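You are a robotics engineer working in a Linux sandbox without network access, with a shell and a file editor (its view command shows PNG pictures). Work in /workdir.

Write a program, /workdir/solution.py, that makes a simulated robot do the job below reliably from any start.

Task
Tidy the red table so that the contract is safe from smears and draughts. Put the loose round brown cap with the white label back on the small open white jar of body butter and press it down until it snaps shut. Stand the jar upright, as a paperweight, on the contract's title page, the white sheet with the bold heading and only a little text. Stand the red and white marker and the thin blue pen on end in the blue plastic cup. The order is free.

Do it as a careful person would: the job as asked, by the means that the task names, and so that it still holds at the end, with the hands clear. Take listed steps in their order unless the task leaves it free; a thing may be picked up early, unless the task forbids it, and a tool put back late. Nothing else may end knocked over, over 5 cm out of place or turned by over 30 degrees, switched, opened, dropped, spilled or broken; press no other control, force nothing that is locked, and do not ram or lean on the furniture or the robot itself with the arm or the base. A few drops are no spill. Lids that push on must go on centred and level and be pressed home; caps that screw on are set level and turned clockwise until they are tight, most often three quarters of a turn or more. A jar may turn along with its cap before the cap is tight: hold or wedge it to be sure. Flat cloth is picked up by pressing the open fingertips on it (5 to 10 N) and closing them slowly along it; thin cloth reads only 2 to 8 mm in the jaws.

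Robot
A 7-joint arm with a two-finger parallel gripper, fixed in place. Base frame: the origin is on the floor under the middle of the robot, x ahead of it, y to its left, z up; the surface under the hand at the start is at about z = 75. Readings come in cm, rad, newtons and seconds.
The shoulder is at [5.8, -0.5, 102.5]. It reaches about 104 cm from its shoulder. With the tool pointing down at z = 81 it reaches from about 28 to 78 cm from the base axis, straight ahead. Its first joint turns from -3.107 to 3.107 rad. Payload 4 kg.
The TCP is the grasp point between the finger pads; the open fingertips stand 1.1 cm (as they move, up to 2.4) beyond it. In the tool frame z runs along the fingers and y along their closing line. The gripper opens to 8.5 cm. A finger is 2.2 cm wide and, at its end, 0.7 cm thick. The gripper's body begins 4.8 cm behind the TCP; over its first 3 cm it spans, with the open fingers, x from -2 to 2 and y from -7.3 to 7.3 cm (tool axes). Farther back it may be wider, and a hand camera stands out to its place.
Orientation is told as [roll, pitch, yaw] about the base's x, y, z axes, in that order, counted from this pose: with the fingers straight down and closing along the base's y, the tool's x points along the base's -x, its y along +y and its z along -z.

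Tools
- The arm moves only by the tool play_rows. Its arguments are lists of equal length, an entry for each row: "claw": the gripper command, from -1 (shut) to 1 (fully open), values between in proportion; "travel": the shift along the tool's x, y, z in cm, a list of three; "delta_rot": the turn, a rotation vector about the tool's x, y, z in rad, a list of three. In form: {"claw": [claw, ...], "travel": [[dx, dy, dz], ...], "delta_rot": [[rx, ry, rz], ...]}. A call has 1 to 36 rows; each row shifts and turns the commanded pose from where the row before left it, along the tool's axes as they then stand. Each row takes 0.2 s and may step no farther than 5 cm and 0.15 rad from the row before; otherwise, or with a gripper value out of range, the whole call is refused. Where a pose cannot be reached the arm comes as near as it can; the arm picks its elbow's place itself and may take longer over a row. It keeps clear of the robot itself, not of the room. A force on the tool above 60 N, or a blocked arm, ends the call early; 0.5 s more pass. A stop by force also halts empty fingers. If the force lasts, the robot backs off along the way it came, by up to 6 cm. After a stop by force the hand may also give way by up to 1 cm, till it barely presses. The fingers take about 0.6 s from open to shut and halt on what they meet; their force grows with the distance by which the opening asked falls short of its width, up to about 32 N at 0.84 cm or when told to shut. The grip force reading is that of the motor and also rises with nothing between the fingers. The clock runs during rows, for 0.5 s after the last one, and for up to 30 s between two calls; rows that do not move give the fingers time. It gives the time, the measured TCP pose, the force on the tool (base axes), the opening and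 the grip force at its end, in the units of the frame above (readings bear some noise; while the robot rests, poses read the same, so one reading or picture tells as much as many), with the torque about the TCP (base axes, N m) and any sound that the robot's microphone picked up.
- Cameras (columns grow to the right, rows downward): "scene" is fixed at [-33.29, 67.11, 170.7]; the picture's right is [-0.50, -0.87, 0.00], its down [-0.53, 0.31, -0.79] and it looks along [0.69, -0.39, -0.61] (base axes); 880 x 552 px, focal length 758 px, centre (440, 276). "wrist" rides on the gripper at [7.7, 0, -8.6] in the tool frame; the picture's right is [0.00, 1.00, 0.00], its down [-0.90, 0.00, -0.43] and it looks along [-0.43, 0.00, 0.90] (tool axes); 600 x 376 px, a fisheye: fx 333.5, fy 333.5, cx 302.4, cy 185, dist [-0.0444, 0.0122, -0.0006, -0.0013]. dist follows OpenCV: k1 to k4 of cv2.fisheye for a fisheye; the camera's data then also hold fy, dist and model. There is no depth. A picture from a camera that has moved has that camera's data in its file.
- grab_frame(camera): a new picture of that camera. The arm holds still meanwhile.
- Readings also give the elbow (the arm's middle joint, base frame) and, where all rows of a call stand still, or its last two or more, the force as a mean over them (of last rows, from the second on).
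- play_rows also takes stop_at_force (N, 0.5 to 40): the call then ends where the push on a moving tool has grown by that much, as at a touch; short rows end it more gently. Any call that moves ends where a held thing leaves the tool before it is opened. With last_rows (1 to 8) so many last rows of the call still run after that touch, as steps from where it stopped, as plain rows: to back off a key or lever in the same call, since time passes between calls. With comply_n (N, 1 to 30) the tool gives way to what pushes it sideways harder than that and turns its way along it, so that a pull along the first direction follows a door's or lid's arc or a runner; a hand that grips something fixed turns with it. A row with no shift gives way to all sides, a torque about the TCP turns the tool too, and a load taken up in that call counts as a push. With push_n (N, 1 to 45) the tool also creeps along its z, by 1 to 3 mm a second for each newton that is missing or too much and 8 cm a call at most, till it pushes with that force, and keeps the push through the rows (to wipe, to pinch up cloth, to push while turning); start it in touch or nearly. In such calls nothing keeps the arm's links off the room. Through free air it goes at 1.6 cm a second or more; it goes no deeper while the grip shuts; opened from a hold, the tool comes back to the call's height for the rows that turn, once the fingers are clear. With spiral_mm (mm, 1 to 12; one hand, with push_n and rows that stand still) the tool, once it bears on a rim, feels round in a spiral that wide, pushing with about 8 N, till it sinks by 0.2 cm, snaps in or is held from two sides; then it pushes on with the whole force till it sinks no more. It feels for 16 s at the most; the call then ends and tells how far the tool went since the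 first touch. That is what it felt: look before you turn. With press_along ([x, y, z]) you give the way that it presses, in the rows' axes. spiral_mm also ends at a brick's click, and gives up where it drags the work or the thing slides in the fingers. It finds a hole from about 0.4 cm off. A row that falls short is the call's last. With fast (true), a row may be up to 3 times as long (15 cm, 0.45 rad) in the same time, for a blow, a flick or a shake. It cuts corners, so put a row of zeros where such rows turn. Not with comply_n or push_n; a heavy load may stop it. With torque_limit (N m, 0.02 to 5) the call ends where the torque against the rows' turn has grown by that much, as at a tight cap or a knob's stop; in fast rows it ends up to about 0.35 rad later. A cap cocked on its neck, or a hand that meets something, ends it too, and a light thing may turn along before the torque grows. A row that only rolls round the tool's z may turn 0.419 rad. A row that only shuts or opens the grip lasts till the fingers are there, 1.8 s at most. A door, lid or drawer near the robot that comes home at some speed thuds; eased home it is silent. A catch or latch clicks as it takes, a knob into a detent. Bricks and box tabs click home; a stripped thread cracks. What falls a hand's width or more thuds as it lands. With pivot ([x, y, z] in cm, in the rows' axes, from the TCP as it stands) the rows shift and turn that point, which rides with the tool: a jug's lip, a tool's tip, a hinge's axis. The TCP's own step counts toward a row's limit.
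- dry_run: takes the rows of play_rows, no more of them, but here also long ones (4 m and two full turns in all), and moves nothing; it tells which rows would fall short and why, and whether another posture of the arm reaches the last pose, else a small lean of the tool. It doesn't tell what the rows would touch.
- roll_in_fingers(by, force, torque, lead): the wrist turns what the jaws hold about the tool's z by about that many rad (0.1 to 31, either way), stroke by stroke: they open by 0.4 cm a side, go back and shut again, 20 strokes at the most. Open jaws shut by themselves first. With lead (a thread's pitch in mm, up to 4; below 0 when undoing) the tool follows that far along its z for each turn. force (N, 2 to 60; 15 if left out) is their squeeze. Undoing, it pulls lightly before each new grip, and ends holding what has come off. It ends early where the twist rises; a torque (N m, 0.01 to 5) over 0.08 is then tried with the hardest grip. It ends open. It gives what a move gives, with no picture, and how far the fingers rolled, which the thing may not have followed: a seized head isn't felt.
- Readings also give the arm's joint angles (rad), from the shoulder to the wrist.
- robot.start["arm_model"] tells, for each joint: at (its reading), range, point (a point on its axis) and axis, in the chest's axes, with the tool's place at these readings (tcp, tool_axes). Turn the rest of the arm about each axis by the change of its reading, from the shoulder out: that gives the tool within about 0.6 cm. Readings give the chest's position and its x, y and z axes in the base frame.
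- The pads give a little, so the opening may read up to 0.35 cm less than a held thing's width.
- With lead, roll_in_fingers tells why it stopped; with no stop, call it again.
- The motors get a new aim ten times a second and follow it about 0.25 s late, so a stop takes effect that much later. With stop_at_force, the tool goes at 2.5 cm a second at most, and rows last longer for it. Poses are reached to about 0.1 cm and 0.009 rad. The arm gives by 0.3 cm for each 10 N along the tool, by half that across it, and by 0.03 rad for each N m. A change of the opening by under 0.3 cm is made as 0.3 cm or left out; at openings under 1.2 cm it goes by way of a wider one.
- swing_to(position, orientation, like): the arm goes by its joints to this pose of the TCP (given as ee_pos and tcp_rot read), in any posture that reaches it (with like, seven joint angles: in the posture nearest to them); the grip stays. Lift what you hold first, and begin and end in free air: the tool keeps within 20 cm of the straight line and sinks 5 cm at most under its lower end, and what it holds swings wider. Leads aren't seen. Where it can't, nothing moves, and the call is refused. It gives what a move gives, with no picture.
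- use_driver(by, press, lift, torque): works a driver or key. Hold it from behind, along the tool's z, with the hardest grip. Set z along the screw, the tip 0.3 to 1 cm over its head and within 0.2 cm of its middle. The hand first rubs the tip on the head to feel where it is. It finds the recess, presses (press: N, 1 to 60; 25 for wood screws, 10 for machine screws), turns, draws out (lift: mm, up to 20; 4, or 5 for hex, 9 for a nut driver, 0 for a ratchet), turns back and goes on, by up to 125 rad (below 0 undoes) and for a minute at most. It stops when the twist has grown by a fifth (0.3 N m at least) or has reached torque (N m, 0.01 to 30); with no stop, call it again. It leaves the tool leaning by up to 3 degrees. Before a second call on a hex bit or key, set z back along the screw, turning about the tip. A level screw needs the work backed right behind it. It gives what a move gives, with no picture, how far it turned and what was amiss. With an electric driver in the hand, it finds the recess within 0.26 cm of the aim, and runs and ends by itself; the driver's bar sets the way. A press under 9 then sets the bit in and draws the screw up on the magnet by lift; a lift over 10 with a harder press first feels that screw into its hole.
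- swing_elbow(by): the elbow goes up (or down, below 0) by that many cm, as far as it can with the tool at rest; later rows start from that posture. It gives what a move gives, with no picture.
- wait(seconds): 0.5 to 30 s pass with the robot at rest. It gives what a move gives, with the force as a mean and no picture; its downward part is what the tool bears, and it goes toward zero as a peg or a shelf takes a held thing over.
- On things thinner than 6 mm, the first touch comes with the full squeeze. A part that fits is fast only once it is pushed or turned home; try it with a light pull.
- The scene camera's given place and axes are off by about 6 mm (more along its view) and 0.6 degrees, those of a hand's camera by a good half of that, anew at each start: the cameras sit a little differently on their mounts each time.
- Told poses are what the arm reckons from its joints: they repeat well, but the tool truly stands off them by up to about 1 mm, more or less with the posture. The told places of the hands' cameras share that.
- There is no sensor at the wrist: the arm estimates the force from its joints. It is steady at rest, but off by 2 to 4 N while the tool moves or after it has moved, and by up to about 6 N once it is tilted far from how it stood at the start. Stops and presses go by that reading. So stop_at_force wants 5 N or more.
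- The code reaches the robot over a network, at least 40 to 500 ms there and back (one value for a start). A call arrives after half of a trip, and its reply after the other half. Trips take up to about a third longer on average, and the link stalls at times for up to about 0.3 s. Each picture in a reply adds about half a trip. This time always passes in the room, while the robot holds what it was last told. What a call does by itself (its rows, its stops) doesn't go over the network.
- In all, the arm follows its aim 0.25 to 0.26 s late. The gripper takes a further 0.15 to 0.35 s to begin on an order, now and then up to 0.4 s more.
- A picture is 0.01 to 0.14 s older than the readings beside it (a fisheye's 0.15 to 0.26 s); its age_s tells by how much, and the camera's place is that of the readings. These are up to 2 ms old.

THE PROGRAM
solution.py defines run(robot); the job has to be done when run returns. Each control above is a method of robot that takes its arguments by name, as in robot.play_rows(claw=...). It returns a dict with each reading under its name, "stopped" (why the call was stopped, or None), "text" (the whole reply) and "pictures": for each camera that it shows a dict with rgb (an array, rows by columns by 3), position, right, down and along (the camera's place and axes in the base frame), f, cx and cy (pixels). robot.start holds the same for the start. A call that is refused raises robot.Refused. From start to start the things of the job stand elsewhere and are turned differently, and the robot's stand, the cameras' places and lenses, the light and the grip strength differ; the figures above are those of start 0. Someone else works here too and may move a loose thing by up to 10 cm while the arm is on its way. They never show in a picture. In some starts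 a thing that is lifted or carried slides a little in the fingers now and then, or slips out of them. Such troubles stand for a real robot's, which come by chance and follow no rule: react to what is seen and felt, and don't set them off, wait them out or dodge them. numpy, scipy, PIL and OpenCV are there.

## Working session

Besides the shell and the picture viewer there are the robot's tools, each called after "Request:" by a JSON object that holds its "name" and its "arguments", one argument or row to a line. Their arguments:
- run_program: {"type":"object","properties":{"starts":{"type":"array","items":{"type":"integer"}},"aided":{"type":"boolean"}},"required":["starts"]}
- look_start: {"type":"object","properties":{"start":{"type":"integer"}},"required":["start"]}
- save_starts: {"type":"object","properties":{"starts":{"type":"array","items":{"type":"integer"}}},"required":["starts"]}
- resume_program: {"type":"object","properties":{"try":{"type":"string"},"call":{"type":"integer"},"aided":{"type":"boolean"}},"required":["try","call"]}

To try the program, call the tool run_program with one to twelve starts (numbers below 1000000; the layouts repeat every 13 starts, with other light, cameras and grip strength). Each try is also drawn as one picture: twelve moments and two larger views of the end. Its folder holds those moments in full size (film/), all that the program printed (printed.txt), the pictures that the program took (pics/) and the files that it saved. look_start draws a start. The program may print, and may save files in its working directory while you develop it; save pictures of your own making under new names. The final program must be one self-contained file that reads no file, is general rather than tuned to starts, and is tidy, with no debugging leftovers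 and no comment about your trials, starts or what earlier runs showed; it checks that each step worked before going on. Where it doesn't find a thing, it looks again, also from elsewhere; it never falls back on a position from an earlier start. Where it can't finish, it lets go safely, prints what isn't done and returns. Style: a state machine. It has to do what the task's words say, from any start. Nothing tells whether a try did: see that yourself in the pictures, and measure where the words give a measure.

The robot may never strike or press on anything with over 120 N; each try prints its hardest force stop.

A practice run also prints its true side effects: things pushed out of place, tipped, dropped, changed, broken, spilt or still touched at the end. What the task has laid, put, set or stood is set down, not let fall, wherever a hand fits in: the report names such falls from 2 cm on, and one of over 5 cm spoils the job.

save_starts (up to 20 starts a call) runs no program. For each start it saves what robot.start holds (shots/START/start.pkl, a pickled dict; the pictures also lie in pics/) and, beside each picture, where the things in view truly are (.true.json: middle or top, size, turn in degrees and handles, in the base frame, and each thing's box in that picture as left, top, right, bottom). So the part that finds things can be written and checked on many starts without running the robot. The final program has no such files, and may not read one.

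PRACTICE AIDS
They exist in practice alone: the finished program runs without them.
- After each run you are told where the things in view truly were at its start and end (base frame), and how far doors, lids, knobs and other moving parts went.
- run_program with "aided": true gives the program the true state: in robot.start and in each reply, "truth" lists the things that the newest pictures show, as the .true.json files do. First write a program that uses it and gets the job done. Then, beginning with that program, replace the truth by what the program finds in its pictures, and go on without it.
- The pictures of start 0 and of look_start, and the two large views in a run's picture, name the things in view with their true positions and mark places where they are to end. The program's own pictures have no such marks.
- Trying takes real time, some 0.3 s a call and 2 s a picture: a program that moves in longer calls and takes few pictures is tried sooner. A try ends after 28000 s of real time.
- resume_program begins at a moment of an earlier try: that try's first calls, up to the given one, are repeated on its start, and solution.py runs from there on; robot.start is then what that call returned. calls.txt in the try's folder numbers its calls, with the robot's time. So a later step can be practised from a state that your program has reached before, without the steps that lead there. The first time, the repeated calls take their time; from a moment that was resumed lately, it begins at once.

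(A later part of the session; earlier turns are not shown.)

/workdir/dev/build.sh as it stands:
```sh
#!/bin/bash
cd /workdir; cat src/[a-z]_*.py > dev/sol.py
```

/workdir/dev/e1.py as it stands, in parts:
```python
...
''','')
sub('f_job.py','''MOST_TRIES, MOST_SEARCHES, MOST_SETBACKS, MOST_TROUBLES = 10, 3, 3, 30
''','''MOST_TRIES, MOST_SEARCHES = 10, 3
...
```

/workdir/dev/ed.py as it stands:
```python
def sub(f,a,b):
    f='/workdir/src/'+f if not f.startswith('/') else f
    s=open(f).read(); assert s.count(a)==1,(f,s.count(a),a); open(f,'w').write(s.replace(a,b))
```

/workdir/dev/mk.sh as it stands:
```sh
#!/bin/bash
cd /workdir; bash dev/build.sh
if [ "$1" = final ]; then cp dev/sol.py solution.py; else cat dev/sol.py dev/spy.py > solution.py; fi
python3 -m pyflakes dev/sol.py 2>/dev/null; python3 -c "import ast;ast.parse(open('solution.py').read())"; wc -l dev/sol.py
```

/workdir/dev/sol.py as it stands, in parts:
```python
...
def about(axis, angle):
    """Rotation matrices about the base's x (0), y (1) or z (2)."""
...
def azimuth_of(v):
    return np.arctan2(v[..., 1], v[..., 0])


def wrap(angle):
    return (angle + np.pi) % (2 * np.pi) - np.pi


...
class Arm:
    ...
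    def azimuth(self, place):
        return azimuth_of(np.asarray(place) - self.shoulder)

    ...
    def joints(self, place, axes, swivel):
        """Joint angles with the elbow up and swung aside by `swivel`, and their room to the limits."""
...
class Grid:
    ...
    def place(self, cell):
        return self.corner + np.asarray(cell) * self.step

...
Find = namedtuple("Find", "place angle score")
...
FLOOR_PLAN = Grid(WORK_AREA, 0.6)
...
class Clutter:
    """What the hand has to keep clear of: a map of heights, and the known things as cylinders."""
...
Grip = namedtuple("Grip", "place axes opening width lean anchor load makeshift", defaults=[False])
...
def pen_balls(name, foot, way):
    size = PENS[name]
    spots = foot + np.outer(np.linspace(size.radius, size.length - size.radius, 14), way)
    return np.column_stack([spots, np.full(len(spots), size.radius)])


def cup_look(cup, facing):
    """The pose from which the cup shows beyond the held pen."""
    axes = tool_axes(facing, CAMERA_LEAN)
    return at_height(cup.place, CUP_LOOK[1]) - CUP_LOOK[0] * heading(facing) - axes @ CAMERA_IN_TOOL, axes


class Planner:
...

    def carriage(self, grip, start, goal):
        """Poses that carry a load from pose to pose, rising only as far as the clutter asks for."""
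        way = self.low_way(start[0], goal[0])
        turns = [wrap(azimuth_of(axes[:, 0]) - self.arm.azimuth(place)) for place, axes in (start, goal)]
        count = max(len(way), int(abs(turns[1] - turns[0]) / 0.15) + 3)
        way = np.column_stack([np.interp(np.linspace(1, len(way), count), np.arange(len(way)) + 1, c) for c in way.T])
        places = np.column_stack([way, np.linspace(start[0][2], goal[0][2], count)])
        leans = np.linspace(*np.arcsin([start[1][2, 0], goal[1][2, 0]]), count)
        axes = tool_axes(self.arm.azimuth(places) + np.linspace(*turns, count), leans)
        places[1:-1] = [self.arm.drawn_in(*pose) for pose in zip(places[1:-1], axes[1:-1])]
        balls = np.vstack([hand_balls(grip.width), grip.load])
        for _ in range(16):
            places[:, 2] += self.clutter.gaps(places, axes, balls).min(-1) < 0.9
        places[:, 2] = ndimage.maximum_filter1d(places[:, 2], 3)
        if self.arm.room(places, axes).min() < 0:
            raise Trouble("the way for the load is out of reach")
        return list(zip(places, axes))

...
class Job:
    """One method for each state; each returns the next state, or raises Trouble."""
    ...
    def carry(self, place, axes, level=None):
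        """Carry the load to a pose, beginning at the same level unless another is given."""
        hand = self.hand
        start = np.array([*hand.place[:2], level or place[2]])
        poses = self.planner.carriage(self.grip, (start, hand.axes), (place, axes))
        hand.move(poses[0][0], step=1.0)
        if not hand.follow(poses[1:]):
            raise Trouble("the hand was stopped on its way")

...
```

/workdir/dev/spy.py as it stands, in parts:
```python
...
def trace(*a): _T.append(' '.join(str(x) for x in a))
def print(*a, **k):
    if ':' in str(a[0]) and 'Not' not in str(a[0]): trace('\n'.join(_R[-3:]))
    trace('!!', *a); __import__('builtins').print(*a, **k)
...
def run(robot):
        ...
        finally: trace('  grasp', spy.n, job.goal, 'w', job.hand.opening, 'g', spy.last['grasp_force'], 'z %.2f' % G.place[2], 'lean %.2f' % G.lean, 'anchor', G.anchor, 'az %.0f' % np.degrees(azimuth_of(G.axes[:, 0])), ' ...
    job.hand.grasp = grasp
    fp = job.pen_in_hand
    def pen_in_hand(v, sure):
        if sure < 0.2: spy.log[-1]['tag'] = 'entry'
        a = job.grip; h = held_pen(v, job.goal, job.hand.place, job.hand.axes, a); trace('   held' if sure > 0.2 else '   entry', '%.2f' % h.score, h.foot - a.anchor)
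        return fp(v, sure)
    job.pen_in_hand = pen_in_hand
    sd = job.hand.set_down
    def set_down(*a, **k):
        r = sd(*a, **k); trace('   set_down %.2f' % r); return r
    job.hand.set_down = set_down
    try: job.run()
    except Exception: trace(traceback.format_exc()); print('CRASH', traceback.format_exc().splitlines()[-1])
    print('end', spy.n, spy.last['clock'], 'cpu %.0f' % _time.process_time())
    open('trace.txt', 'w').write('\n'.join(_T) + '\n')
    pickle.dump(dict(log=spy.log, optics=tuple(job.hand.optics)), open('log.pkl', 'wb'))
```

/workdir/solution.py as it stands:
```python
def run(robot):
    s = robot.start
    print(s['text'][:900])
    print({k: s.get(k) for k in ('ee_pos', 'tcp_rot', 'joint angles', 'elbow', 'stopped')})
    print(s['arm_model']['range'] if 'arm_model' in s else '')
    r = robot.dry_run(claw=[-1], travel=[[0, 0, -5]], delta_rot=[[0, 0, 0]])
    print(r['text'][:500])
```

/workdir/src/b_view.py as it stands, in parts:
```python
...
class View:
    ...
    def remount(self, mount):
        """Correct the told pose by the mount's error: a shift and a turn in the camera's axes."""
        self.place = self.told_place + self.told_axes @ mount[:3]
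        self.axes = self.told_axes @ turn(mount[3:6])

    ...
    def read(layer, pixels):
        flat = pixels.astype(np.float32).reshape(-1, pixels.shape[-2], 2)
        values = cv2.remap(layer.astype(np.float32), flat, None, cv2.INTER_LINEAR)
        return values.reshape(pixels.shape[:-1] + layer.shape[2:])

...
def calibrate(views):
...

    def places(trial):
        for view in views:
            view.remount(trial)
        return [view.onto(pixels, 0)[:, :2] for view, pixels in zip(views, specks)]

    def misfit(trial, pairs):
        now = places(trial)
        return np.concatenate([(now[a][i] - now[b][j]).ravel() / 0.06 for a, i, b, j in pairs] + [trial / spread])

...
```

```bash
cd /workdir/dev; python3 - <<'E'
from ed import sub
sub('d_plan.py','''    def carriage(self, grip, start, goal):
        """Poses that carry a load from pose to pose, rising only as far as the clutter asks for."""
''','''    def carriage(self, grip, start, goal, roll):
        """Poses that carry a load from pose to pose, rising only as far as the clutter asks for.

        `roll` is the last joint's angle at the start; the hand turns so that it keeps off its stops.
        """
''')
sub('d_plan.py','''for place, axes in (start, goal)]
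''','''for place, axes in (start, goal)]
        turns[0] = roll + wrap(turns[0] - roll)
''')
sub('f_job.py','(start, hand.axes), (place, axes))','(start, hand.axes), (place, axes), hand.joints[6])')
sub('/workdir/dev/spy.py','''    sd = job.hand.set_down
''','''    ca = job.carry
    def carry(*a, **k):
        h = job.hand; t = wrap(azimuth_of(h.axes[:, 0]) - job.arm.azimuth(h.place))
        if abs(t - h.joints[6]) > 1: trace('   branch', '%.2f' % t, h.joints)
        ca(*a, **k)
        if np.minimum(h.joints - job.arm.limits[:, 0], job.arm.limits[:, 1] - h.joints).min() < 0.08: trace('   near limit', h.joints)
    job.carry = carry
    sd = job.hand.set_down
''')
E
cd ..; bash dev/build.sh; cat dev/sol.py > solution.py; cat >> solution.py <<'E'
def run(robot):
    np.set_printoptions(precision=2, suppress=True)
    job = Job(robot); h = job.hand; h.claw = -1.0
    job.clutter = Clutter(np.zeros(FLOOR_PLAN.x.shape), {}, 25.0, np.ones(FLOOR_PLAN.x.shape, bool))
    a = np.array([-9.9, 0, 4.9]); job.grip = Grip(h.place, h.axes, 3.8, 1.7, 0.3, a, pen_balls('marker', a, about(1, 0.3)[:, 0]))
    print('turn', wrap(azimuth_of(h.axes[:, 0]) - job.arm.azimuth(h.place)), h.joints)
    job.carry(*cup_look(Find(np.array([61.9, 3.3, 75]), 0, 1), 0.5), h.place[2])
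    print('arrived', h.place, h.joints, h.opening)
E
```

```text
(no output)
```

Request:
{"name": "resume_program", "arguments": {
  "try": "028_start159",
  "call": 187
}}

```text
start 159: the program ran to its end; ended at 329 s after 3 calls; force stops 0; side effects: marker table is still touched; picture: runs/031_start159/film.png
truly, at the start (base frame, cm): body butter jar middle [40.0, 11.9, 77.5], turned 136.0 degrees; title contract sheet middle [60.2, 48.5, 75.1], its own corners [[57.9, 30.5, 75.1], [76.4, 40.3, 75.1], [62.5, 66.5, 75.1], [44.0, 56.7, 75.0]], 100% lying open; marker pen middle [61.3, -6.5, 75.9], turned 1.0 degrees; cup blue top [61.9, 3.3, 75.9], turned -150.0 degrees; pen middle [53.5, -40.1, 75.4], turned -9.0 degrees; mirror middle [45.8, 31.8, 76.1], turned 22.0 degrees; plastic cup middle [61.9, 3.3, 78.8], turned -150.0 degrees; jar cap middle [47.0, -6.0, 75.5], turned 0.0 degrees
truly, at the end (base frame, cm): body butter jar middle [60.8, 48.4, 77.5], turned 75.0 degrees; title contract sheet middle [60.2, 48.5, 75.1], its own corners [[57.9, 30.5, 75.1], [76.4, 40.3, 75.1], [62.5, 66.5, 75.1], [44.0, 56.7, 75.0]], 100% lying open; marker pen middle [50.5, -2.8, 94.6], turned -151.0 degrees; cup blue top [61.9, 3.3, 75.9], turned -150.0 degrees; pen middle [53.5, -40.1, 75.4], turned -9.0 degrees; plastic cup middle [61.9, 3.3, 78.8], turned -150.0 degrees; plain toilet roll middle [70.0, -24.0, 79.9], turned -150.0 degrees; wrapped toilet roll middle [83.0, 0.0, 79.9], turned -15.0 degrees; mirror middle [45.8, 31.8, 76.1], turned 22.0 degrees; plain toilet roll middle [82.0, -24.5, 79.9], turned -80.0 degrees; plain toilet roll middle [69.0, -36.0, 79.9], turned 0.0 degrees
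truly, parts that move: roll wrapper turntable turns from 0 (shut) to 360 (open) degrees: 0 at the start, 0 to 0 on the way, 0 at the end
turn 3.101031285739083 [ 0.29  0.7   0.81  1.71 -0.8   0.74 -2.52]
arrived [52.09 -2.1  98.92] [-0.34  0.22 -0.12  1.91 -0.4   0.72  0.99] 1.66
```

```bash
cd /workdir; sed -i 's/def places(trial)/def places(mount)/; s/view.remount(trial)/view.remount(mount)/; s/def misfit(trial, pairs)/def misfit(mount, pairs)/; s/now = places(trial)/now = places(mount)/; s/\[trial \/ spread\]/[mount \/ spread]/' src/b_view.py; sed -n '/^def calibrate/,$p' src/b_view.py; bash dev/mk.sh final; awk 'length>120' solution.py | wc -l; tail -4 solution.py
```

```text
def calibrate(views):
    """The camera's colour cast and its mount's error, the latter from making the specks agree."""
    white = white_of(views)
    for view in views:
        view.recolour(white)
    specks = [table_specks(view) for view in views]
    spread = np.array([0.3, 0.3, 0.3, 0.006, 0.006, 0.006])
    mount = np.zeros(6)

    def places(mount):
        for view in views:
            view.remount(mount)
        return [view.onto(pixels, 0)[:, :2] for view, pixels in zip(views, specks)]

    def misfit(mount, pairs):
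        now = places(mount)
        return np.concatenate([(now[a][i] - now[b][j]).ravel() / 0.06 for a, i, b, j in pairs] + [mount / spread])

    for tolerance in (1.6, 0.6, 0.25):
        now, pairs = places(mount), []
        for a, b in itertools.combinations(range(len(views)), 2):
            if len(now[a]) and len(now[b]):
                distance, nearest = cKDTree(now[b]).query(now[a])
                pairs.append((a, np.flatnonzero(distance < tolerance), b, nearest[distance < tolerance]))
        mount = least_squares(misfit, mount, args=(pairs,), x_scale=spread, loss="soft_l1").x
    for view in views:
        view.remount(mount)
    return Optics(mount, white)

1483 dev/sol.py
0


def run(robot):
    Job(robot).run()
```

```bash
cd /workdir; python3 - <<'E'
import sys; sys.path.insert(0,'dev')
from ed import sub
s=open('src/b_view.py').read()
s=s.replace('def places(mount):','def places(guess):').replace('''            view.remount(mount)
        return [view.onto''','''            view.remount(guess)
        return [view.onto''').replace('''def misfit(mount, pairs):
        now = places(mount)''','''def misfit(guess, pairs):
        now = places(guess)''').replace('[mount / spread]','[guess / spread]')
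open('src/b_view.py','w').write(s)
E
bash dev/mk.sh final; diff dev/final_v1.py solution.py; cp solution.py dev/final_v2.py
```

```text
1483 dev/sol.py
348c348
<     def places(trial):
---
>     def places(guess):
350c350
<             view.remount(trial)
---
>             view.remount(guess)
353,355c353,355
<     def misfit(trial, pairs):
<         now = places(trial)
<         return np.concatenate([(now[a][i] - now[b][j]).ravel() / 0.06 for a, i, b, j in pairs] + [trial / spread])
---
>     def misfit(guess, pairs):
>         now = places(guess)
>         return np.concatenate([(now[a][i] - now[b][j]).ravel() / 0.06 for a, i, b, j in pairs] + [guess / spread])
835,836c835,839
<     def carriage(self, grip, start, goal):
<         """Poses that carry a load from pose to pose, rising only as far as the clutter asks for."""
---
>     def carriage(self, grip, start, goal, roll):
>         """Poses that carry a load from pose to pose, rising only as far as the clutter asks for.
> 
>         `roll` is the last joint's angle at the start; the hand turns so that it keeps off its stops.
>         """
838a842
>         turns[0] = roll + wrap(turns[0] - roll)
1281c1285
<         poses = self.planner.carriage(self.grip, (start, hand.axes), (place, axes))
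---
>         poses = self.planner.carriage(self.grip, (start, hand.axes), (place, axes), hand.joints[6])
```

Request:
{"name": "run_program", "arguments": {
  "starts": [162,163,164,165,166,167,168,169,170,171,172,173]
}}

```text
start 162: the program ran to its end; ended at 548 s after 287 calls; force stops 0; side effects: none; picture: runs/032_start162/film.png
truly, at the start (base frame, cm): body butter jar middle [52.4, -5.1, 77.5], turned 14.0 degrees; title contract sheet middle [55.2, 53.5, 75.1], its own corners [[52.9, 35.5, 75.1], [71.4, 45.3, 75.1], [57.5, 71.5, 75.1], [39.0, 61.7, 75.0]], 100% lying open; marker pen middle [58.4, 5.1, 75.9], turned -145.0 degrees; cup blue top [71.1, 25.7, 75.9], turned 27.0 degrees; pen middle [50.4, -35.5, 75.4], turned -44.0 degrees; jar cap middle [42.0, -1.0, 75.5], turned 0.0 degrees; plain toilet roll middle [65.0, -19.0, 79.9], turned -150.0 degrees; wrapped toilet roll middle [78.0, 5.0, 79.9], turned -15.0 degrees; plain toilet roll middle [77.0, -19.5, 79.9], turned -80.0 degrees; plain toilet roll middle [64.0, -31.0, 79.9], turned 0.0 degrees; plastic cup middle [71.1, 25.7, 78.8], turned 27.0 degrees
truly, at the end (base frame, cm): body butter jar middle [55.8, 54.1, 77.5], turned 29.0 degrees; title contract sheet middle [55.2, 53.5, 75.1], its own corners [[52.9, 35.5, 75.1], [71.4, 45.3, 75.1], [57.5, 71.5, 75.1], [39.0, 61.7, 75.0]], 100% lying open; marker pen middle [73.4, 25.5, 82.7], turned 178.0 degrees; cup blue top [71.1, 25.7, 75.9], turned 26.0 degrees; pen middle [71.3, 28.6, 83.7], turned -79.0 degrees; plastic cup middle [71.1, 25.7, 78.8], turned 26.0 degrees; tissue strip middle [82.0, 31.5, 75.0], its own corners [[67.2, 26.1, 75.0], [97.2, 27.1, 75.0], [96.8, 36.9, 75.0], [66.8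, 35.9, 75.0]], 100% lying open; jar cap middle [55.8, 54.0, 79.9], turned 15.0 degrees; wrapped toilet roll middle [90.0, 19.0, 79.9], turned -40.0 degrees; middle contract sheet middle [55.6, 53.7, 75.1], its own corners [[52.0, 35.9, 75.1], [71.2, 44.4, 75.1], [59.2, 71.5, 75.0], [40.0, 63.0, 75.0]], 100% lying open; last contract sheet middle [56.2, 54.0, 75.0], its own corners [[55.5, 35.8, 75.1], [73.1, 47.3, 75.0], [56.9, 72.2, 75.0], [39.3, 60.7, 75.0]], 100% lying open; mirror middle [40.8, 36.8, 76.1], turned 22.0 degrees; wrapped toilet roll middle [78.0, 5.0, 79.9], turned -15.0 degrees; wrapped toilet roll middle [90.0, 7.0, 79.9], turned -65.0 degrees
truly, parts that move: roll wrapper turntable turns from 0 (shut) to 360 (open) degrees: 0 at the start, 0 to 0 on the way, 0 at the end; roll wrapper crank turns from 0 (shut) to 360 (open) degrees: 0 at the start, 0 to 0 on the way, 0 at the end

start 163: the program ran to its end; ended at 593 s after 300 calls; force stops 0; side effects: none; picture: runs/032_start163/film.png
truly, at the start (base frame, cm): body butter jar middle [49.9, 6.2, 77.5], turned -132.0 degrees; title contract sheet middle [55.2, 48.5, 75.1], its own corners [[52.9, 30.5, 75.1], [71.4, 40.3, 75.1], [57.5, 66.5, 75.1], [39.0, 56.7, 75.0]], 100% lying open; marker pen middle [62.9, -6.8, 75.9], turned 54.0 degrees; cup blue top [76.3, 19.2, 75.9], turned -49.0 degrees; pen middle [34.9, -28.7, 75.4], turned 18.0 degrees; jar cap middle [42.0, -6.0, 75.5], turned 0.0 degrees; plain toilet roll middle [65.0, -24.0, 79.9], turned -150.0 degrees; wrapped toilet roll middle [78.0, 0.0, 79.9], turned -15.0 degrees; plain toilet roll middle [64.0, -36.0, 79.9], turned 0.0 degrees; plain toilet roll middle [77.0, -24.5, 79.9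], turned -80.0 degrees
truly, at the end (base frame, cm): body butter jar middle [55.9, 48.4, 77.5], turned -148.0 degrees; title contract sheet middle [55.2, 48.5, 75.1], its own corners [[52.9, 30.5, 75.1], [71.4, 40.3, 75.1], [57.5, 66.5, 75.1], [39.0, 56.7, 75.0]], 100% lying open; marker pen middle [76.8, 16.8, 82.6], turned 68.0 degrees; cup blue top [76.4, 19.1, 75.9], turned -50.0 degrees; pen middle [76.9, 21.4, 82.2], turned -109.0 degrees; plastic cup middle [76.4, 19.1, 78.8], turned -50.0 degrees; tissue strip middle [82.0, 26.5, 75.0], its own corners [[67.2, 21.1, 75.0], [97.2, 22.1, 75.0], [96.8, 31.9, 75.0], [66.8, 30.9, 75.0]], 100% lying open; wrapped toilet roll middle [90.0, 14.0, 79.9], turned -40.0 degrees; wrapped toilet roll middle [78.0, 0.0, 79.9], turned -15.0 degrees; jar cap middle [55.9, 48.4, 79.9], turned 14.0 degrees; wrapped toilet roll middle [90.0, 2.0, 79.9], turned -65.0 degrees; last contract sheet middle [56.2, 49.0, 75.0], its own corners [[55.5, 30.8, 75.0], [73.1, 42.3, 75.0], [56.9, 67.2, 75.0], [39.3, 55.7, 75.0]], 100% lying open; middle contract sheet middle [55.6, 48.7, 75.1], its own corners [[52.0, 30.9, 75.1], [71.2, 39.4, 75.1], [59.1, 66.5, 75.0], [40.0, 58.0, 75.0]], 100% lying open; mirror middle [40.8, 31.8, 76.1], turned 22.0 degrees
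truly, parts that move: roll wrapper turntable turns from 0 (shut) to 360 (open) degrees: 0 at the start, 0 to 0 on the way, 0 at the end

start 164: the program ran to its end; ended at 605 s after 339 calls; force stops 0; side effects: none; picture: runs/032_start164/film.png
truly, at the start (base frame, cm): body butter jar middle [56.7, 17.9, 77.5], turned -70.0 degrees; title contract sheet middle [60.2, 53.5, 75.1], its own corners [[57.9, 35.5, 75.1], [76.4, 45.3, 75.1], [62.5, 71.5, 75.1], [44.0, 61.7, 75.0]], 100% lying open; marker pen middle [62.4, 4.9, 75.9], turned -18.0 degrees; cup blue top [69.8, 30.9, 75.9], turned 99.0 degrees; pen middle [47.8, -38.3, 75.4], turned -41.0 degrees; mirror middle [45.8, 36.8, 76.1], turned 22.0 degrees; plastic cup middle [69.8, 30.9, 78.8], turned 99.0 degrees; jar cap middle [47.0, -1.0, 75.5], turned 0.0 degrees; middle contract sheet middle [60.6, 53.7, 75.1], its own corners [[57.0, 35.9, 75.1], [76.2, 44.4, 75.1], [64.2, 71.5, 75.0], [45.0, 63.0, 75.0]], 100% lying open; last contract sheet middle [61.2, 54.0, 75.0], its own corners [[60.5, 35.8, 75.0], [78.1, 47.3, 75.0], [61.9, 72.2, 75.0], [44.3, 60.7, 75.0]], 100% lying open
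truly, at the end (base frame, cm): body butter jar middle [60.8, 53.4, 77.5], turned -39.0 degrees; title contract sheet middle [60.2, 53.5, 75.1], its own corners [[57.9, 35.5, 75.1], [76.4, 45.3, 75.1], [62.5, 71.5, 75.1], [44.0, 61.7, 75.0]], 100% lying open; marker pen middle [72.0, 31.0, 82.7], turned -173.0 degrees; cup blue top [69.7, 30.8, 75.9], turned 100.0 degrees; pen middle [69.6, 33.8, 83.6], turned -88.0 degrees; plastic cup middle [69.7, 30.8, 78.8], turned 100.0 degrees; jar cap middle [60.8, 53.4, 79.9], turned 16.0 degrees; mirror middle [45.8, 36.8, 76.1], turned 22.0 degrees; middle contract sheet middle [60.6, 53.7, 75.1], its own corners [[57.0, 35.9, 75.1], [76.2, 44.4, 75.1], [64.2, 71.5, 75.0], [45.0, 63.0, 75.0]], 100% lying open; last contract sheet middle [61.2, 54.0, 75.0], its own corners [[60.5, 35.8, 75.0], [78.1, 47.3, 75.0], [61.9, 72.2, 75.0], [44.3, 60.7, 75.0]], 100% lying open; tissue strip middle [87.0, 31.5, 75.0], its own corners [[72.2, 26.1, 75.0], [102.2, 27.1, 75.0], [101.8, 36.9, 75.0], [71.8, 35.9, 75.0]], 100% lying open; wrapped toilet roll middle [95.0, 19.0, 79.9], turned -40.0 degrees; wrapped toilet roll middle [83.0, 5.0, 79.9], turned -15.0 degrees
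truly, parts that move: roll wrapper turntable turns from 0 (shut) to 360 (open) degrees: 0 at the start, 0 to 0 on the way, 0 at the end
FIT_CAP: the thing slipped out of the fingers

start 165: the program ran to its end; ended at 679 s after 406 calls; force stops 0; side effects: none; picture: runs/032_start165/film.png
truly, at the start (base frame, cm): body butter jar middle [49.1, 13.5, 77.5], turned -35.0 degrees; title contract sheet middle [60.2, 53.5, 75.1], its own corners [[57.9, 35.5, 75.1], [76.4, 45.3, 75.1], [62.5, 71.5, 75.1], [44.0, 61.7, 75.0]], 100% lying open; marker pen middle [70.5, -1.3, 75.9], turned -110.0 degrees; pen middle [60.0, -37.8, 75.4], turned -102.0 degrees; jar cap middle [47.0, -1.0, 75.5], turned 0.0 degrees; plastic cup middle [67.7, 15.5, 78.8], turned -12.0 degrees; plain toilet roll middle [70.0, -19.0, 79.9], turned -150.0 degrees; wrapped toilet roll middle [83.0, 5.0, 79.9], turned -15.0 degrees; mirror middle [45.8, 36.8, 76.1], turned 22.0 degrees
truly, at the end (base frame, cm): body butter jar middle [60.6, 53.6, 77.5], turned -49.0 degrees; title contract sheet middle [60.2, 53.5, 75.1], its own corners [[57.9, 35.5, 75.1], [76.4, 45.3, 75.1], [62.5, 71.5, 75.1], [44.0, 61.7, 75.0]], 100% lying open; marker pen middle [70.0, 16.8, 82.7], turned -154.0 degrees; cup blue top [67.9, 15.5, 75.9], turned -10.0 degrees; pen middle [67.8, 12.4, 83.6], turned 92.0 degrees; plastic cup middle [67.9, 15.5, 78.8], turned -10.0 degrees; mirror middle [45.8, 36.8, 76.1], turned 22.0 degrees; wrapped toilet roll middle [83.0, 5.0, 79.9], turned -15.0 degrees; tissue strip middle [87.0, 31.5, 75.0], its own corners [[72.2, 26.1, 75.0], [102.2, 27.1, 75.0], [101.8, 36.9, 75.0], [71.8, 35.9, 75.0]], 100% lying open; jar cap middle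 [60.6, 53.6, 79.9], turned 0.0 degrees; wrapped toilet roll middle [95.0, 19.0, 79.9], turned -40.0 degrees; middle contract sheet middle [60.6, 53.7, 75.1], its own corners [[57.0, 35.9, 75.1], [76.2, 44.4, 75.1], [64.2, 71.5, 75.0], [45.0, 63.0, 75.0]], 100% lying open; last contract sheet middle [61.2, 54.0, 75.0], its own corners [[60.5, 35.8, 75.0], [78.1, 47.3, 75.0], [61.9, 72.2, 75.0], [44.3, 60.7, 75.0]], 100% lying open; wrapped toilet roll middle [95.0, 7.0, 79.9], turned -65.0 degrees
truly, parts that move: roll wrapper turntable turns from 0 (shut) to 360 (open) degrees: 0 at the start, 0 to 0 on the way, 0 at the end
TAKE_PEN: the thing slipped out of the fingers

start 166: the program ran to its end; ended at 570 s after 325 calls; force stops 0; side effects: none; picture: runs/032_start166/film.png
truly, at the start (base frame, cm): body butter jar middle [34.8, 22.4, 77.5], turned -60.0 degrees; title contract sheet middle [55.2, 58.5, 75.1], its own corners [[52.9, 40.5, 75.1], [71.4, 50.3, 75.1], [57.5, 76.5, 75.1], [39.0, 66.7, 75.0]], 100% lying open; marker pen middle [61.5, 10.3, 75.9], turned 167.0 degrees; cup blue top [55.8, 19.5, 75.9], turned 155.0 degrees; pen middle [45.8, -31.5, 75.4], turned -113.0 degrees; plastic cup middle [55.8, 19.5, 78.8], turned 155.0 degrees; jar cap middle [42.0, 4.0, 75.5], turned 0.0 degrees; mirror middle [40.8, 41.8, 76.1], turned 22.0 degrees; wrapped toilet roll middle [78.0, 10.0, 79.9], turned -15.0 degrees
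truly, at the end (base frame, cm): body butter jar middle [55.9, 58.4, 77.5], turned 31.0 degrees; title contract sheet middle [55.2, 58.5, 75.1], its own corners [[52.9, 40.5, 75.1], [71.4, 50.3, 75.1], [57.5, 76.5, 75.1], [39.0, 66.7, 75.0]], 100% lying open; marker pen middle [61.5, 10.3, 75.9], turned 167.0 degrees; cup blue top [56.1, 19.5, 75.9], turned 155.0 degrees; pen middle [58.8, 20.4, 83.6], turned -167.0 degrees; plastic cup middle [56.1, 19.5, 78.8], turned 155.0 degrees; mirror middle [40.8, 41.8, 76.1], turned 22.0 degrees; wrapped toilet roll middle [78.0, 10.0, 79.9], turned -15.0 degrees; jar cap middle [55.9, 58.4, 79.9], turned 165.0 degrees; middle contract sheet middle [55.6, 58.7, 75.1], its own corners [[52.0, 40.9, 75.1], [71.2, 49.4, 75.1], [59.2, 76.5, 75.0], [40.0, 68.0, 75.0]], 100% lying open; tissue strip middle [82.0, 36.5, 75.0], its own corners [[67.2, 31.1, 75.0], [97.2, 32.1, 75.0], [96.8, 41.9, 75.0], [66.8, 40.9, 75.0]], 100% lying open; last contract sheet middle [56.2, 59.0, 75.0], its own corners [[55.5, 40.8, 75.0], [73.1, 52.3, 75.0], [56.9, 77.2, 75.0], [39.3, 65.7, 75.0]], 100% lying open
truly, parts that move: roll wrapper turntable turns from 0 (shut) to 360 (open) degrees: 0 at the start, 0 to 0 on the way, 0 at the end; roll wrapper crank turns from 0 (shut) to 360 (open) degrees: 0 at the start, 0 to 0 on the way, 0 at the end
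Not done: the marker does not stand in the cup

start 167: the program ran to its end; ended at 689 s after 350 calls; force stops 0; side effects: none; picture: runs/032_start167/film.png
truly, at the start (base frame, cm): body butter jar middle [68.9, 14.6, 77.5], turned -45.0 degrees; title contract sheet middle [65.2, 53.5, 75.1], its own corners [[62.9, 35.5, 75.1], [81.4, 45.3, 75.1], [67.5, 71.5, 75.1], [49.0, 61.7, 75.0]], 100% lying open; marker pen middle [80.3, -8.3, 75.9], turned 7.0 degrees; cup blue top [85.5, 24.3, 75.9], turned -130.0 degrees; pen middle [51.3, -32.7, 75.4], turned -83.0 degrees; mirror middle [50.8, 36.8, 76.1], turned 22.0 degrees; jar cap middle [52.0, -1.0, 75.5], turned 0.0 degrees
truly, at the end (base frame, cm): body butter jar middle [65.8, 54.0, 77.5], turned -14.0 degrees; title contract sheet middle [65.2, 53.5, 75.1], its own corners [[62.9, 35.5, 75.1], [81.4, 45.3, 75.1], [67.5, 71.5, 75.1], [49.0, 61.7, 75.0]], 100% lying open; marker pen middle [86.3, 22.9, 82.7], turned 63.0 degrees; cup blue top [85.4, 24.2, 75.9], turned -129.0 degrees; pen middle [86.9, 26.7, 83.6], turned -125.0 degrees; plastic cup middle [85.4, 24.2, 78.8], turned -129.0 degrees; tissue strip middle [92.0, 31.5, 75.0], its own corners [[77.2, 26.1, 75.0], [107.2, 27.1, 75.0], [106.8, 36.9, 75.0], [76.8, 35.9, 75.0]], 100% lying open; wrapped toilet roll middle [100.0, 19.0, 79.9], turned -40.0 degrees; wrapped toilet roll middle [88.0, 5.0, 79.9], turned -15.0 degrees; jar cap middle [65.8, 54.0, 79.9], turned 46.0 degrees; wrapped toilet roll middle [100.0, 7.0, 79.9], turned -65.0 degrees; middle contract sheet middle [65.6, 53.7, 75.1], its own corners [[62.0, 35.9, 75.1], [81.2, 44.4, 75.1], [69.2, 71.5, 75.0], [50.0, 63.0, 75.0]], 100% lying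 open; last contract sheet middle [66.2, 54.0, 75.0], its own corners [[65.5, 35.8, 75.0], [83.1, 47.3, 75.0], [66.9, 72.2, 75.0], [49.3, 60.7, 75.0]], 100% lying open; mirror middle [50.8, 36.8, 76.1], turned 22.0 degrees
truly, parts that move: roll wrapper turntable turns from 0 (shut) to 360 (open) degrees: 0 at the start, 0 to 0 on the way, 0 at the end

start 168: the program ran to its end; ended at 596 s after 345 calls; force stops 0; side effects: none; picture: runs/032_start168/film.png
truly, at the start (base frame, cm): body butter jar middle [32.0, 3.0, 77.5], turned -6.0 degrees; title contract sheet middle [55.2, 53.5, 75.1], its own corners [[52.9, 35.5, 75.1], [71.4, 45.3, 75.1], [57.5, 71.5, 75.1], [39.0, 61.7, 75.0]], 100% lying open; marker pen middle [60.2, 0.4, 75.9], turned 97.0 degrees; cup blue top [58.2, 26.4, 75.9], turned 129.0 degrees; pen middle [35.7, -19.3, 75.4], turned -90.0 degrees; plain toilet roll middle [64.0, -31.0, 79.9], turned 0.0 degrees; plain toilet roll middle [65.0, -19.0, 79.9], turned -150.0 degrees; plain toilet roll middle [76.0, -32.0, 79.9], turned 70.0 degrees; jar cap middle [42.0, -1.0, 75.5], turned 0.0 degrees; plain toilet roll middle [77.0, -19.5, 79.9], turned -80.0 degrees; roll wrapper turntable middle [74.0, -54.0, 80.7], turned to 0.0 degrees (shut 0.0, open 360.0)
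truly, at the end (base frame, cm): body butter jar middle [56.0, 53.5, 77.5], turned 159.0 degrees; title contract sheet middle [55.2, 53.5, 75.1], its own corners [[52.9, 35.5, 75.1], [71.4, 45.3, 75.1], [57.5, 71.5, 75.1], [39.0, 61.7, 75.0]], 100% lying open; marker pen middle [60.1, 27.7, 82.7], turned -148.0 degrees; cup blue top [58.2, 26.4, 75.9], turned 129.0 degrees; pen middle [56.7, 29.0, 83.6], turned -60.0 degrees; plastic cup middle [58.2, 26.4, 78.8], turned 129.0 degrees; mirror middle [40.8, 36.8, 76.1], turned 22.0 degrees; jar cap middle [56.0, 53.5, 79.9], turned -90.0 degrees; middle contract sheet middle [55.6, 53.7, 75.1], its own corners [[52.0, 35.9, 75.1], [71.2, 44.4, 75.1], [59.2, 71.5, 75.0], [40.0, 63.0, 75.0]], 100% lying open; last contract sheet middle [56.2, 54.0, 75.0], its own corners [[55.5, 35.8, 75.0], [73.1, 47.3, 75.0], [56.9, 72.2, 75.0], [39.3, 60.7, 75.0]], 100% lying open; tissue strip middle [82.0, 31.5, 75.0], its own corners [[67.2, 26.1, 75.0], [97.2, 27.1, 75.0], [96.8, 36.9, 75.0], [66.8, 35.9, 75.0]], 100% lying open; wrapped toilet roll middle [78.0, 5.0, 79.9], turned -15.0 degrees
truly, parts that move: roll wrapper turntable turns from 0 (shut) to 360 (open) degrees: 0 at the start, 0 to 0 on the way, 0 at the end

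start 169: the program ran to its end; ended at 459 s after 284 calls; force stops 0; side effects: none; picture: runs/032_start169/film.png
truly, at the start (base frame, cm): body butter jar middle [51.4, 16.7, 77.5], turned 169.0 degrees; title contract sheet middle [60.2, 53.5, 75.1], its own corners [[57.9, 35.5, 75.1], [76.4, 45.3, 75.1], [62.5, 71.5, 75.1], [44.0, 61.7, 75.0]], 100% lying open; marker pen middle [65.0, -2.8, 75.9], turned -74.0 degrees; cup blue top [67.1, 12.2, 75.9], turned -47.0 degrees; pen middle [55.5, -7.9, 75.4], turned 101.0 degrees; plain toilet roll middle [70.0, -19.0, 79.9], turned -150.0 degrees; jar cap middle [47.0, -1.0, 75.5], turned 0.0 degrees; plain toilet roll middle [69.0, -31.0, 79.9], turned 0.0 degrees; plain toilet roll middle [82.0, -19.5, 79.9], turned -80.0 degrees; plastic cup middle [67.1, 12.2, 78.8], turned -47.0 degrees; plain toilet roll middle [81.0, -32.0, 79.9], turned 70.0 degrees; wrapped toilet roll middle [83.0, 5.0, 79.9], turned -15.0 degrees
truly, at the end (base frame, cm): body butter jar middle [60.9, 53.6, 77.5], turned -146.0 degrees; title contract sheet middle [60.2, 53.5, 75.1], its own corners [[57.9, 35.5, 75.1], [76.4, 45.3, 75.1], [62.5, 71.5, 75.1], [44.0, 61.7, 75.0]], 100% lying open; marker pen middle [69.2, 13.5, 82.7], turned -153.0 degrees; cup blue top [67.1, 12.1, 75.9], turned -46.0 degrees; pen middle [67.8, 9.3, 83.6], turned 109.0 degrees; plastic cup middle [67.1, 12.1, 78.8], turned -46.0 degrees; wrapped toilet roll middle [83.0, 5.0, 79.9], turned -15.0 degrees; mirror middle [45.8, 36.8, 76.1], turned 22.0 degrees; tissue strip middle [87.0, 31.5, 75.0], its own corners [[72.2, 26.1, 75.0], [102.2, 27.1, 75.0], [101.8, 36.9, 75.0], [71.8, 35.9, 75.0]], 100% lying open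; wrapped toilet roll middle [95.0, 19.0, 79.9], turned -40.0 degrees; jar cap middle [60.9, 53.6, 79.9], turned 60.0 degrees; wrapped toilet roll middle [95.0, 7.0, 79.9], turned -65.0 degrees; middle contract sheet middle [60.6, 53.7, 75.1], its own corners [[57.0, 35.9, 75.1], [76.2, 44.4, 75.1], [64.1, 71.5, 75.0], [45.0, 63.0, 75.0]], 100% lying open; last contract sheet middle [61.2, 54.0, 75.0], its own corners [[60.5, 35.8, 75.0], [78.1, 47.3, 75.0], [61.9, 72.2, 75.0], [44.3, 60.7, 75.0]], 100% lying open; plain toilet roll middle [70.0, -19.0, 79.9], turned -150.0 degrees
truly, parts that move: roll wrapper turntable turns from 0 (shut) to 360 (open) degrees: 0 at the start, 0 to 0 on the way, 0 at the end

start 170: the program ran to its end; ended at 495 s after 301 calls; force stops 0; side effects: none; picture: runs/032_start170/film.png
truly, at the start (base frame, cm): body butter jar middle [70.0, 19.7, 77.5], turned -165.0 degrees; title contract sheet middle [65.2, 53.5, 75.1], its own corners [[62.9, 35.5, 75.1], [81.4, 45.3, 75.1], [67.5, 71.5, 75.1], [49.0, 61.7, 75.0]], 100% lying open; marker pen middle [72.4, -2.0, 75.9], turned 81.0 degrees; cup blue top [61.7, -0.7, 75.9], turned 6.0 degrees; pen middle [58.8, -12.8, 75.4], turned 14.0 degrees; mirror middle [50.8, 36.8, 76.1], turned 22.0 degrees
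truly, at the end (base frame, cm): body butter jar middle [66.0, 54.0, 77.5], turned -105.0 degrees; title contract sheet middle [65.2, 53.5, 75.1], its own corners [[62.9, 35.5, 75.1], [81.4, 45.3, 75.1], [67.5, 71.5, 75.1], [49.0, 61.7, 75.0]], 100% lying open; marker pen middle [64.1, -0.4, 82.7], turned -178.0 degrees; cup blue top [61.8, -0.6, 75.9], turned 3.0 degrees; pen middle [62.0, 2.4, 83.6], turned -91.0 degrees; plastic cup middle [61.8, -0.6, 78.8], turned 3.0 degrees; wrapped toilet roll middle [88.0, 5.0, 79.9], turned -15.0 degrees; plain toilet roll middle [75.0, -19.0, 79.9], turned -150.0 degrees; mirror middle [50.8, 36.8, 76.1], turned 22.0 degrees; plain toilet roll middle [87.0, -19.5, 79.9], turned -80.0 degrees
truly, parts that move: roll wrapper turntable turns from 0 (shut) to 360 (open) degrees: 0 at the start, 0 to 0 on the way, 0 at the end

start 171: the program ran to its end; ended at 591 s after 344 calls; force stops 0; side effects: none; picture: runs/032_start171/film.png
truly, at the start (base frame, cm): body butter jar middle [58.8, 6.7, 77.5], turned -154.0 degrees; title contract sheet middle [65.2, 48.5, 75.1], its own corners [[62.9, 30.5, 75.1], [81.4, 40.3, 75.1], [67.5, 66.5, 75.1], [49.0, 56.7, 75.0]], 100% lying open; marker pen middle [75.6, -6.0, 75.9], turned -99.0 degrees; cup blue top [82.1, 17.4, 75.9], turned -6.0 degrees; pen middle [56.0, -41.5, 75.4], turned 37.0 degrees; jar cap middle [52.0, -6.0, 75.5], turned 0.0 degrees; plain toilet roll middle [75.0, -24.0, 79.9], turned -150.0 degrees; plain toilet roll middle [74.0, -36.0, 79.9], turned 0.0 degrees
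truly, at the end (base frame, cm): body butter jar middle [66.0, 48.8, 77.5], turned -110.0 degrees; title contract sheet middle [65.2, 48.5, 75.1], its own corners [[62.9, 30.5, 75.1], [81.4, 40.3, 75.1], [67.5, 66.5, 75.1], [49.0, 56.7, 75.0]], 100% lying open; marker pen middle [80.4, 17.1, 81.8], turned 21.0 degrees; cup blue top [82.1, 17.4, 75.9], turned -6.0 degrees; pen middle [82.2, 20.4, 83.6], turned -88.0 degrees; plastic cup middle [82.1, 17.4, 78.8], turned -6.0 degrees; tissue strip middle [92.0, 26.5, 75.0], its own corners [[77.2, 21.1, 75.0], [107.2, 22.1, 75.0], [106.8, 31.9, 75.0], [76.8, 30.9, 75.0]], 100% lying open; wrapped toilet roll middle [100.0, 14.0, 79.9], turned -40.0 degrees; wrapped toilet roll middle [88.0, 0.0, 79.9], turned -15.0 degrees; jar cap middle [66.0, 48.8, 79.9], turned 45.0 degrees; mirror middle [50.8, 31.8, 76.1], turned 22.0 degrees; middle contract sheet middle [65.6, 48.7, 75.1], its own corners [[62.0, 30.9, 75.1], [81.2, 39.4, 75.1], [69.2, 66.5, 75.0], [50.0, 58.0, 75.0]], 100% lying open; last contract sheet middle [66.2, 49.0, 75.0], its own corners [[65.5, 30.8, 75.0], [83.1, 42.3, 75.0], [66.9, 67.2, 75.0], [49.3, 55.7, 75.0]], 100% lying open; wrapped toilet roll middle [100.0, 2.0, 79.9], turned -65.0 degrees
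truly, parts that move: roll wrapper turntable turns from 0 (shut) to 360 (open) degrees: 0 at the start, 0 to 0 on the way, 0 at the end; roll wrapper crank turns from 0 (shut) to 360 (open) degrees: 0 at the start, 0 to 0 on the way, 0 at the end

start 172: the program ran to its end; ended at 484 s after 285 calls; force stops 0; side effects: none; picture: runs/032_start172/film.png
truly, at the start (base frame, cm): body butter jar middle [40.0, 11.9, 77.5], turned 136.0 degrees; title contract sheet middle [60.2, 48.5, 75.1], its own corners [[57.9, 30.5, 75.1], [76.4, 40.3, 75.1], [62.5, 66.5, 75.1], [44.0, 56.7, 75.0]], 100% lying open; marker pen middle [61.3, -6.5, 75.9], turned 1.0 degrees; cup blue top [61.9, 3.3, 75.9], turned -150.0 degrees; pen middle [53.5, -40.1, 75.4], turned -9.0 degrees; jar cap middle [47.0, -6.0, 75.5], turned 0.0 degrees; plastic cup middle [61.9, 3.3, 78.8], turned -150.0 degrees; plain toilet roll middle [70.0, -24.0, 79.9], turned -150.0 degrees; plain toilet roll middle [69.0, -36.0, 79.9], turned 0.0 degrees
truly, at the end (base frame, cm): body butter jar middle [60.5, 47.9, 77.5], turned 76.0 degrees; title contract sheet middle [60.2, 48.5, 75.1], its own corners [[57.9, 30.5, 75.1], [76.4, 40.3, 75.1], [62.5, 66.5, 75.1], [44.0, 56.7, 75.0]], 100% lying open; marker pen middle [64.2, 3.4, 82.7], turned 170.0 degrees; cup blue top [61.9, 3.3, 75.9], turned -149.0 degrees; pen middle [62.0, 0.4, 83.6], turned 92.0 degrees; plastic cup middle [61.9, 3.3, 78.8], turned -149.0 degrees; wrapped toilet roll middle [83.0, 0.0, 79.9], turned -15.0 degrees; mirror middle [45.8, 31.8, 76.1], turned 22.0 degrees; tissue strip middle [87.0, 26.5, 75.0], its own corners [[72.2, 21.1, 75.0], [102.2, 22.1, 75.0], [101.8, 31.9, 75.0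], [71.8, 30.9, 75.0]], 100% lying open; jar cap middle [60.5, 47.9, 79.9], turned 29.0 degrees; wrapped toilet roll middle [95.0, 14.0, 79.9], turned -40.0 degrees; plain toilet roll middle [70.0, -24.0, 79.9], turned -150.0 degrees; wrapped toilet roll middle [95.0, 2.0, 79.9], turned -65.0 degrees
truly, parts that move: roll wrapper turntable turns from 0 (shut) to 360 (open) degrees: 0 at the start, 0 to 0 on the way, 0 at the end

start 173: the program ran to its end; ended at 704 s after 403 calls; force stops 0; side effects: none; picture: runs/032_start173/film.png
truly, at the start (base frame, cm): body butter jar middle [66.6, 22.7, 77.5], turned 86.0 degrees; title contract sheet middle [60.2, 58.5, 75.1], its own corners [[57.9, 40.5, 75.1], [76.4, 50.3, 75.1], [62.5, 76.5, 75.1], [44.0, 66.7, 75.0]], 100% lying open; marker pen middle [68.3, 10.0, 75.9], turned -76.0 degrees; cup blue top [57.5, 8.6, 75.9], turned -72.0 degrees; pen middle [41.2, -17.2, 75.4], turned -68.0 degrees; plain toilet roll middle [70.0, -14.0, 79.9], turned -150.0 degrees; plain toilet roll middle [69.0, -26.0, 79.9], turned 0.0 degrees; jar cap middle [47.0, 4.0, 75.5], turned 0.0 degrees; plastic cup middle [57.5, 8.6, 78.8], turned -72.0 degrees; plain toilet roll middle [82.0, -14.5, 79.9], turned -80.0 degrees; plain toilet roll middle [81.0, -27.0, 79.9], turned 70.0 degrees; wrapped toilet roll middle [83.0, 10.0, 79.9], turned -15.0 degrees
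truly, at the end (base frame, cm): body butter jar middle [60.9, 58.5, 77.5], turned 131.0 degrees; title contract sheet middle [60.2, 58.5, 75.1], its own corners [[57.9, 40.5, 75.1], [76.4, 50.3, 75.1], [62.5, 76.5, 75.1], [44.0, 66.7, 75.0]], 100% lying open; marker pen middle [55.2, 8.0, 82.7], turned 14.0 degrees; cup blue top [57.6, 8.5, 75.9], turned -73.0 degrees; pen middle [60.0, 7.0, 83.6], turned 149.0 degrees; plastic cup middle [57.6, 8.5, 78.8], turned -73.0 degrees; mirror middle [45.8, 41.8, 76.1], turned 22.0 degrees; wrapped toilet roll middle [83.0, 10.0, 79.9], turned -15.0 degrees; plain toilet roll middle [70.0, -14.0, 79.9], turned -150.0 degrees
truly, parts that move: roll wrapper turntable turns from 0 (shut) to 360 (open) degrees: 0 at the start, 0 to 0 on the way, 0 at the end; roll wrapper crank turns from 0 (shut) to 360 (open) degrees: 0 at the start, 0 to 0 on the way, 0 at the end
STAND_PEN: the thing slipped out of the fingers
```

```bash
cd /workdir; ls; ls runs | tail -30; ls runs/032_start166 runs/032_start166/pics | head -80; cat runs/032_start166/printed.txt
```

```text
dev
pics
runs
shots
solution.py
src
start0
027_start147
027_start148
027_start149
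028_start150
028_start151
028_start152
028_start153
028_start154
028_start155
028_start156
028_start157
028_start158
028_start159
028_start160
028_start161
029_start159
030_start159
031_start159
032_start162
032_start163
032_start164
032_start165
032_start166
032_start167
032_start168
032_start169
032_start170
032_start171
032_start172
032_start173
runs/032_start166:
calls.txt
film
film.png
pics
printed.txt
solution.py

runs/032_start166/pics:
000_scene.json
000_scene.png
000_wrist.json
000_wrist.png
004_wrist.json
004_wrist.png
008_wrist.json
008_wrist.png
011_wrist.json
011_wrist.png
015_wrist.json
015_wrist.png
018_wrist.json
018_wrist.png
022_wrist.json
022_wrist.png
026_wrist.json
026_wrist.png
029_wrist.json
029_wrist.png
033_wrist.json
033_wrist.png
037_wrist.json
037_wrist.png
045_wrist.json
045_wrist.png
049_wrist.json
049_wrist.png
053_wrist.json
053_wrist.png
056_wrist.json
056_wrist.png
060_wrist.json
060_wrist.png
064_wrist.json
064_wrist.png
070_wrist.json
070_wrist.png
079_wrist.json
079_wrist.png
094_wrist.json
094_wrist.png
098_wrist.json
098_wrist.png
101_wrist.json
101_wrist.png
105_wrist.json
105_wrist.png
108_wrist.json
108_wrist.png
111_wrist.json
111_wrist.png
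115_wrist.json
115_wrist.png
118_wrist.json
118_wrist.png
121_wrist.json
121_wrist.png
125_wrist.json
125_wrist.png
128_wrist.json
128_wrist.png
132_wrist.json
132_wrist.png
139_wrist.json
139_wrist.png
156_wrist.json
156_wrist.png
159_wrist.json
159_wrist.png
163_wrist.json
Not done: the marker does not stand in the cup
```

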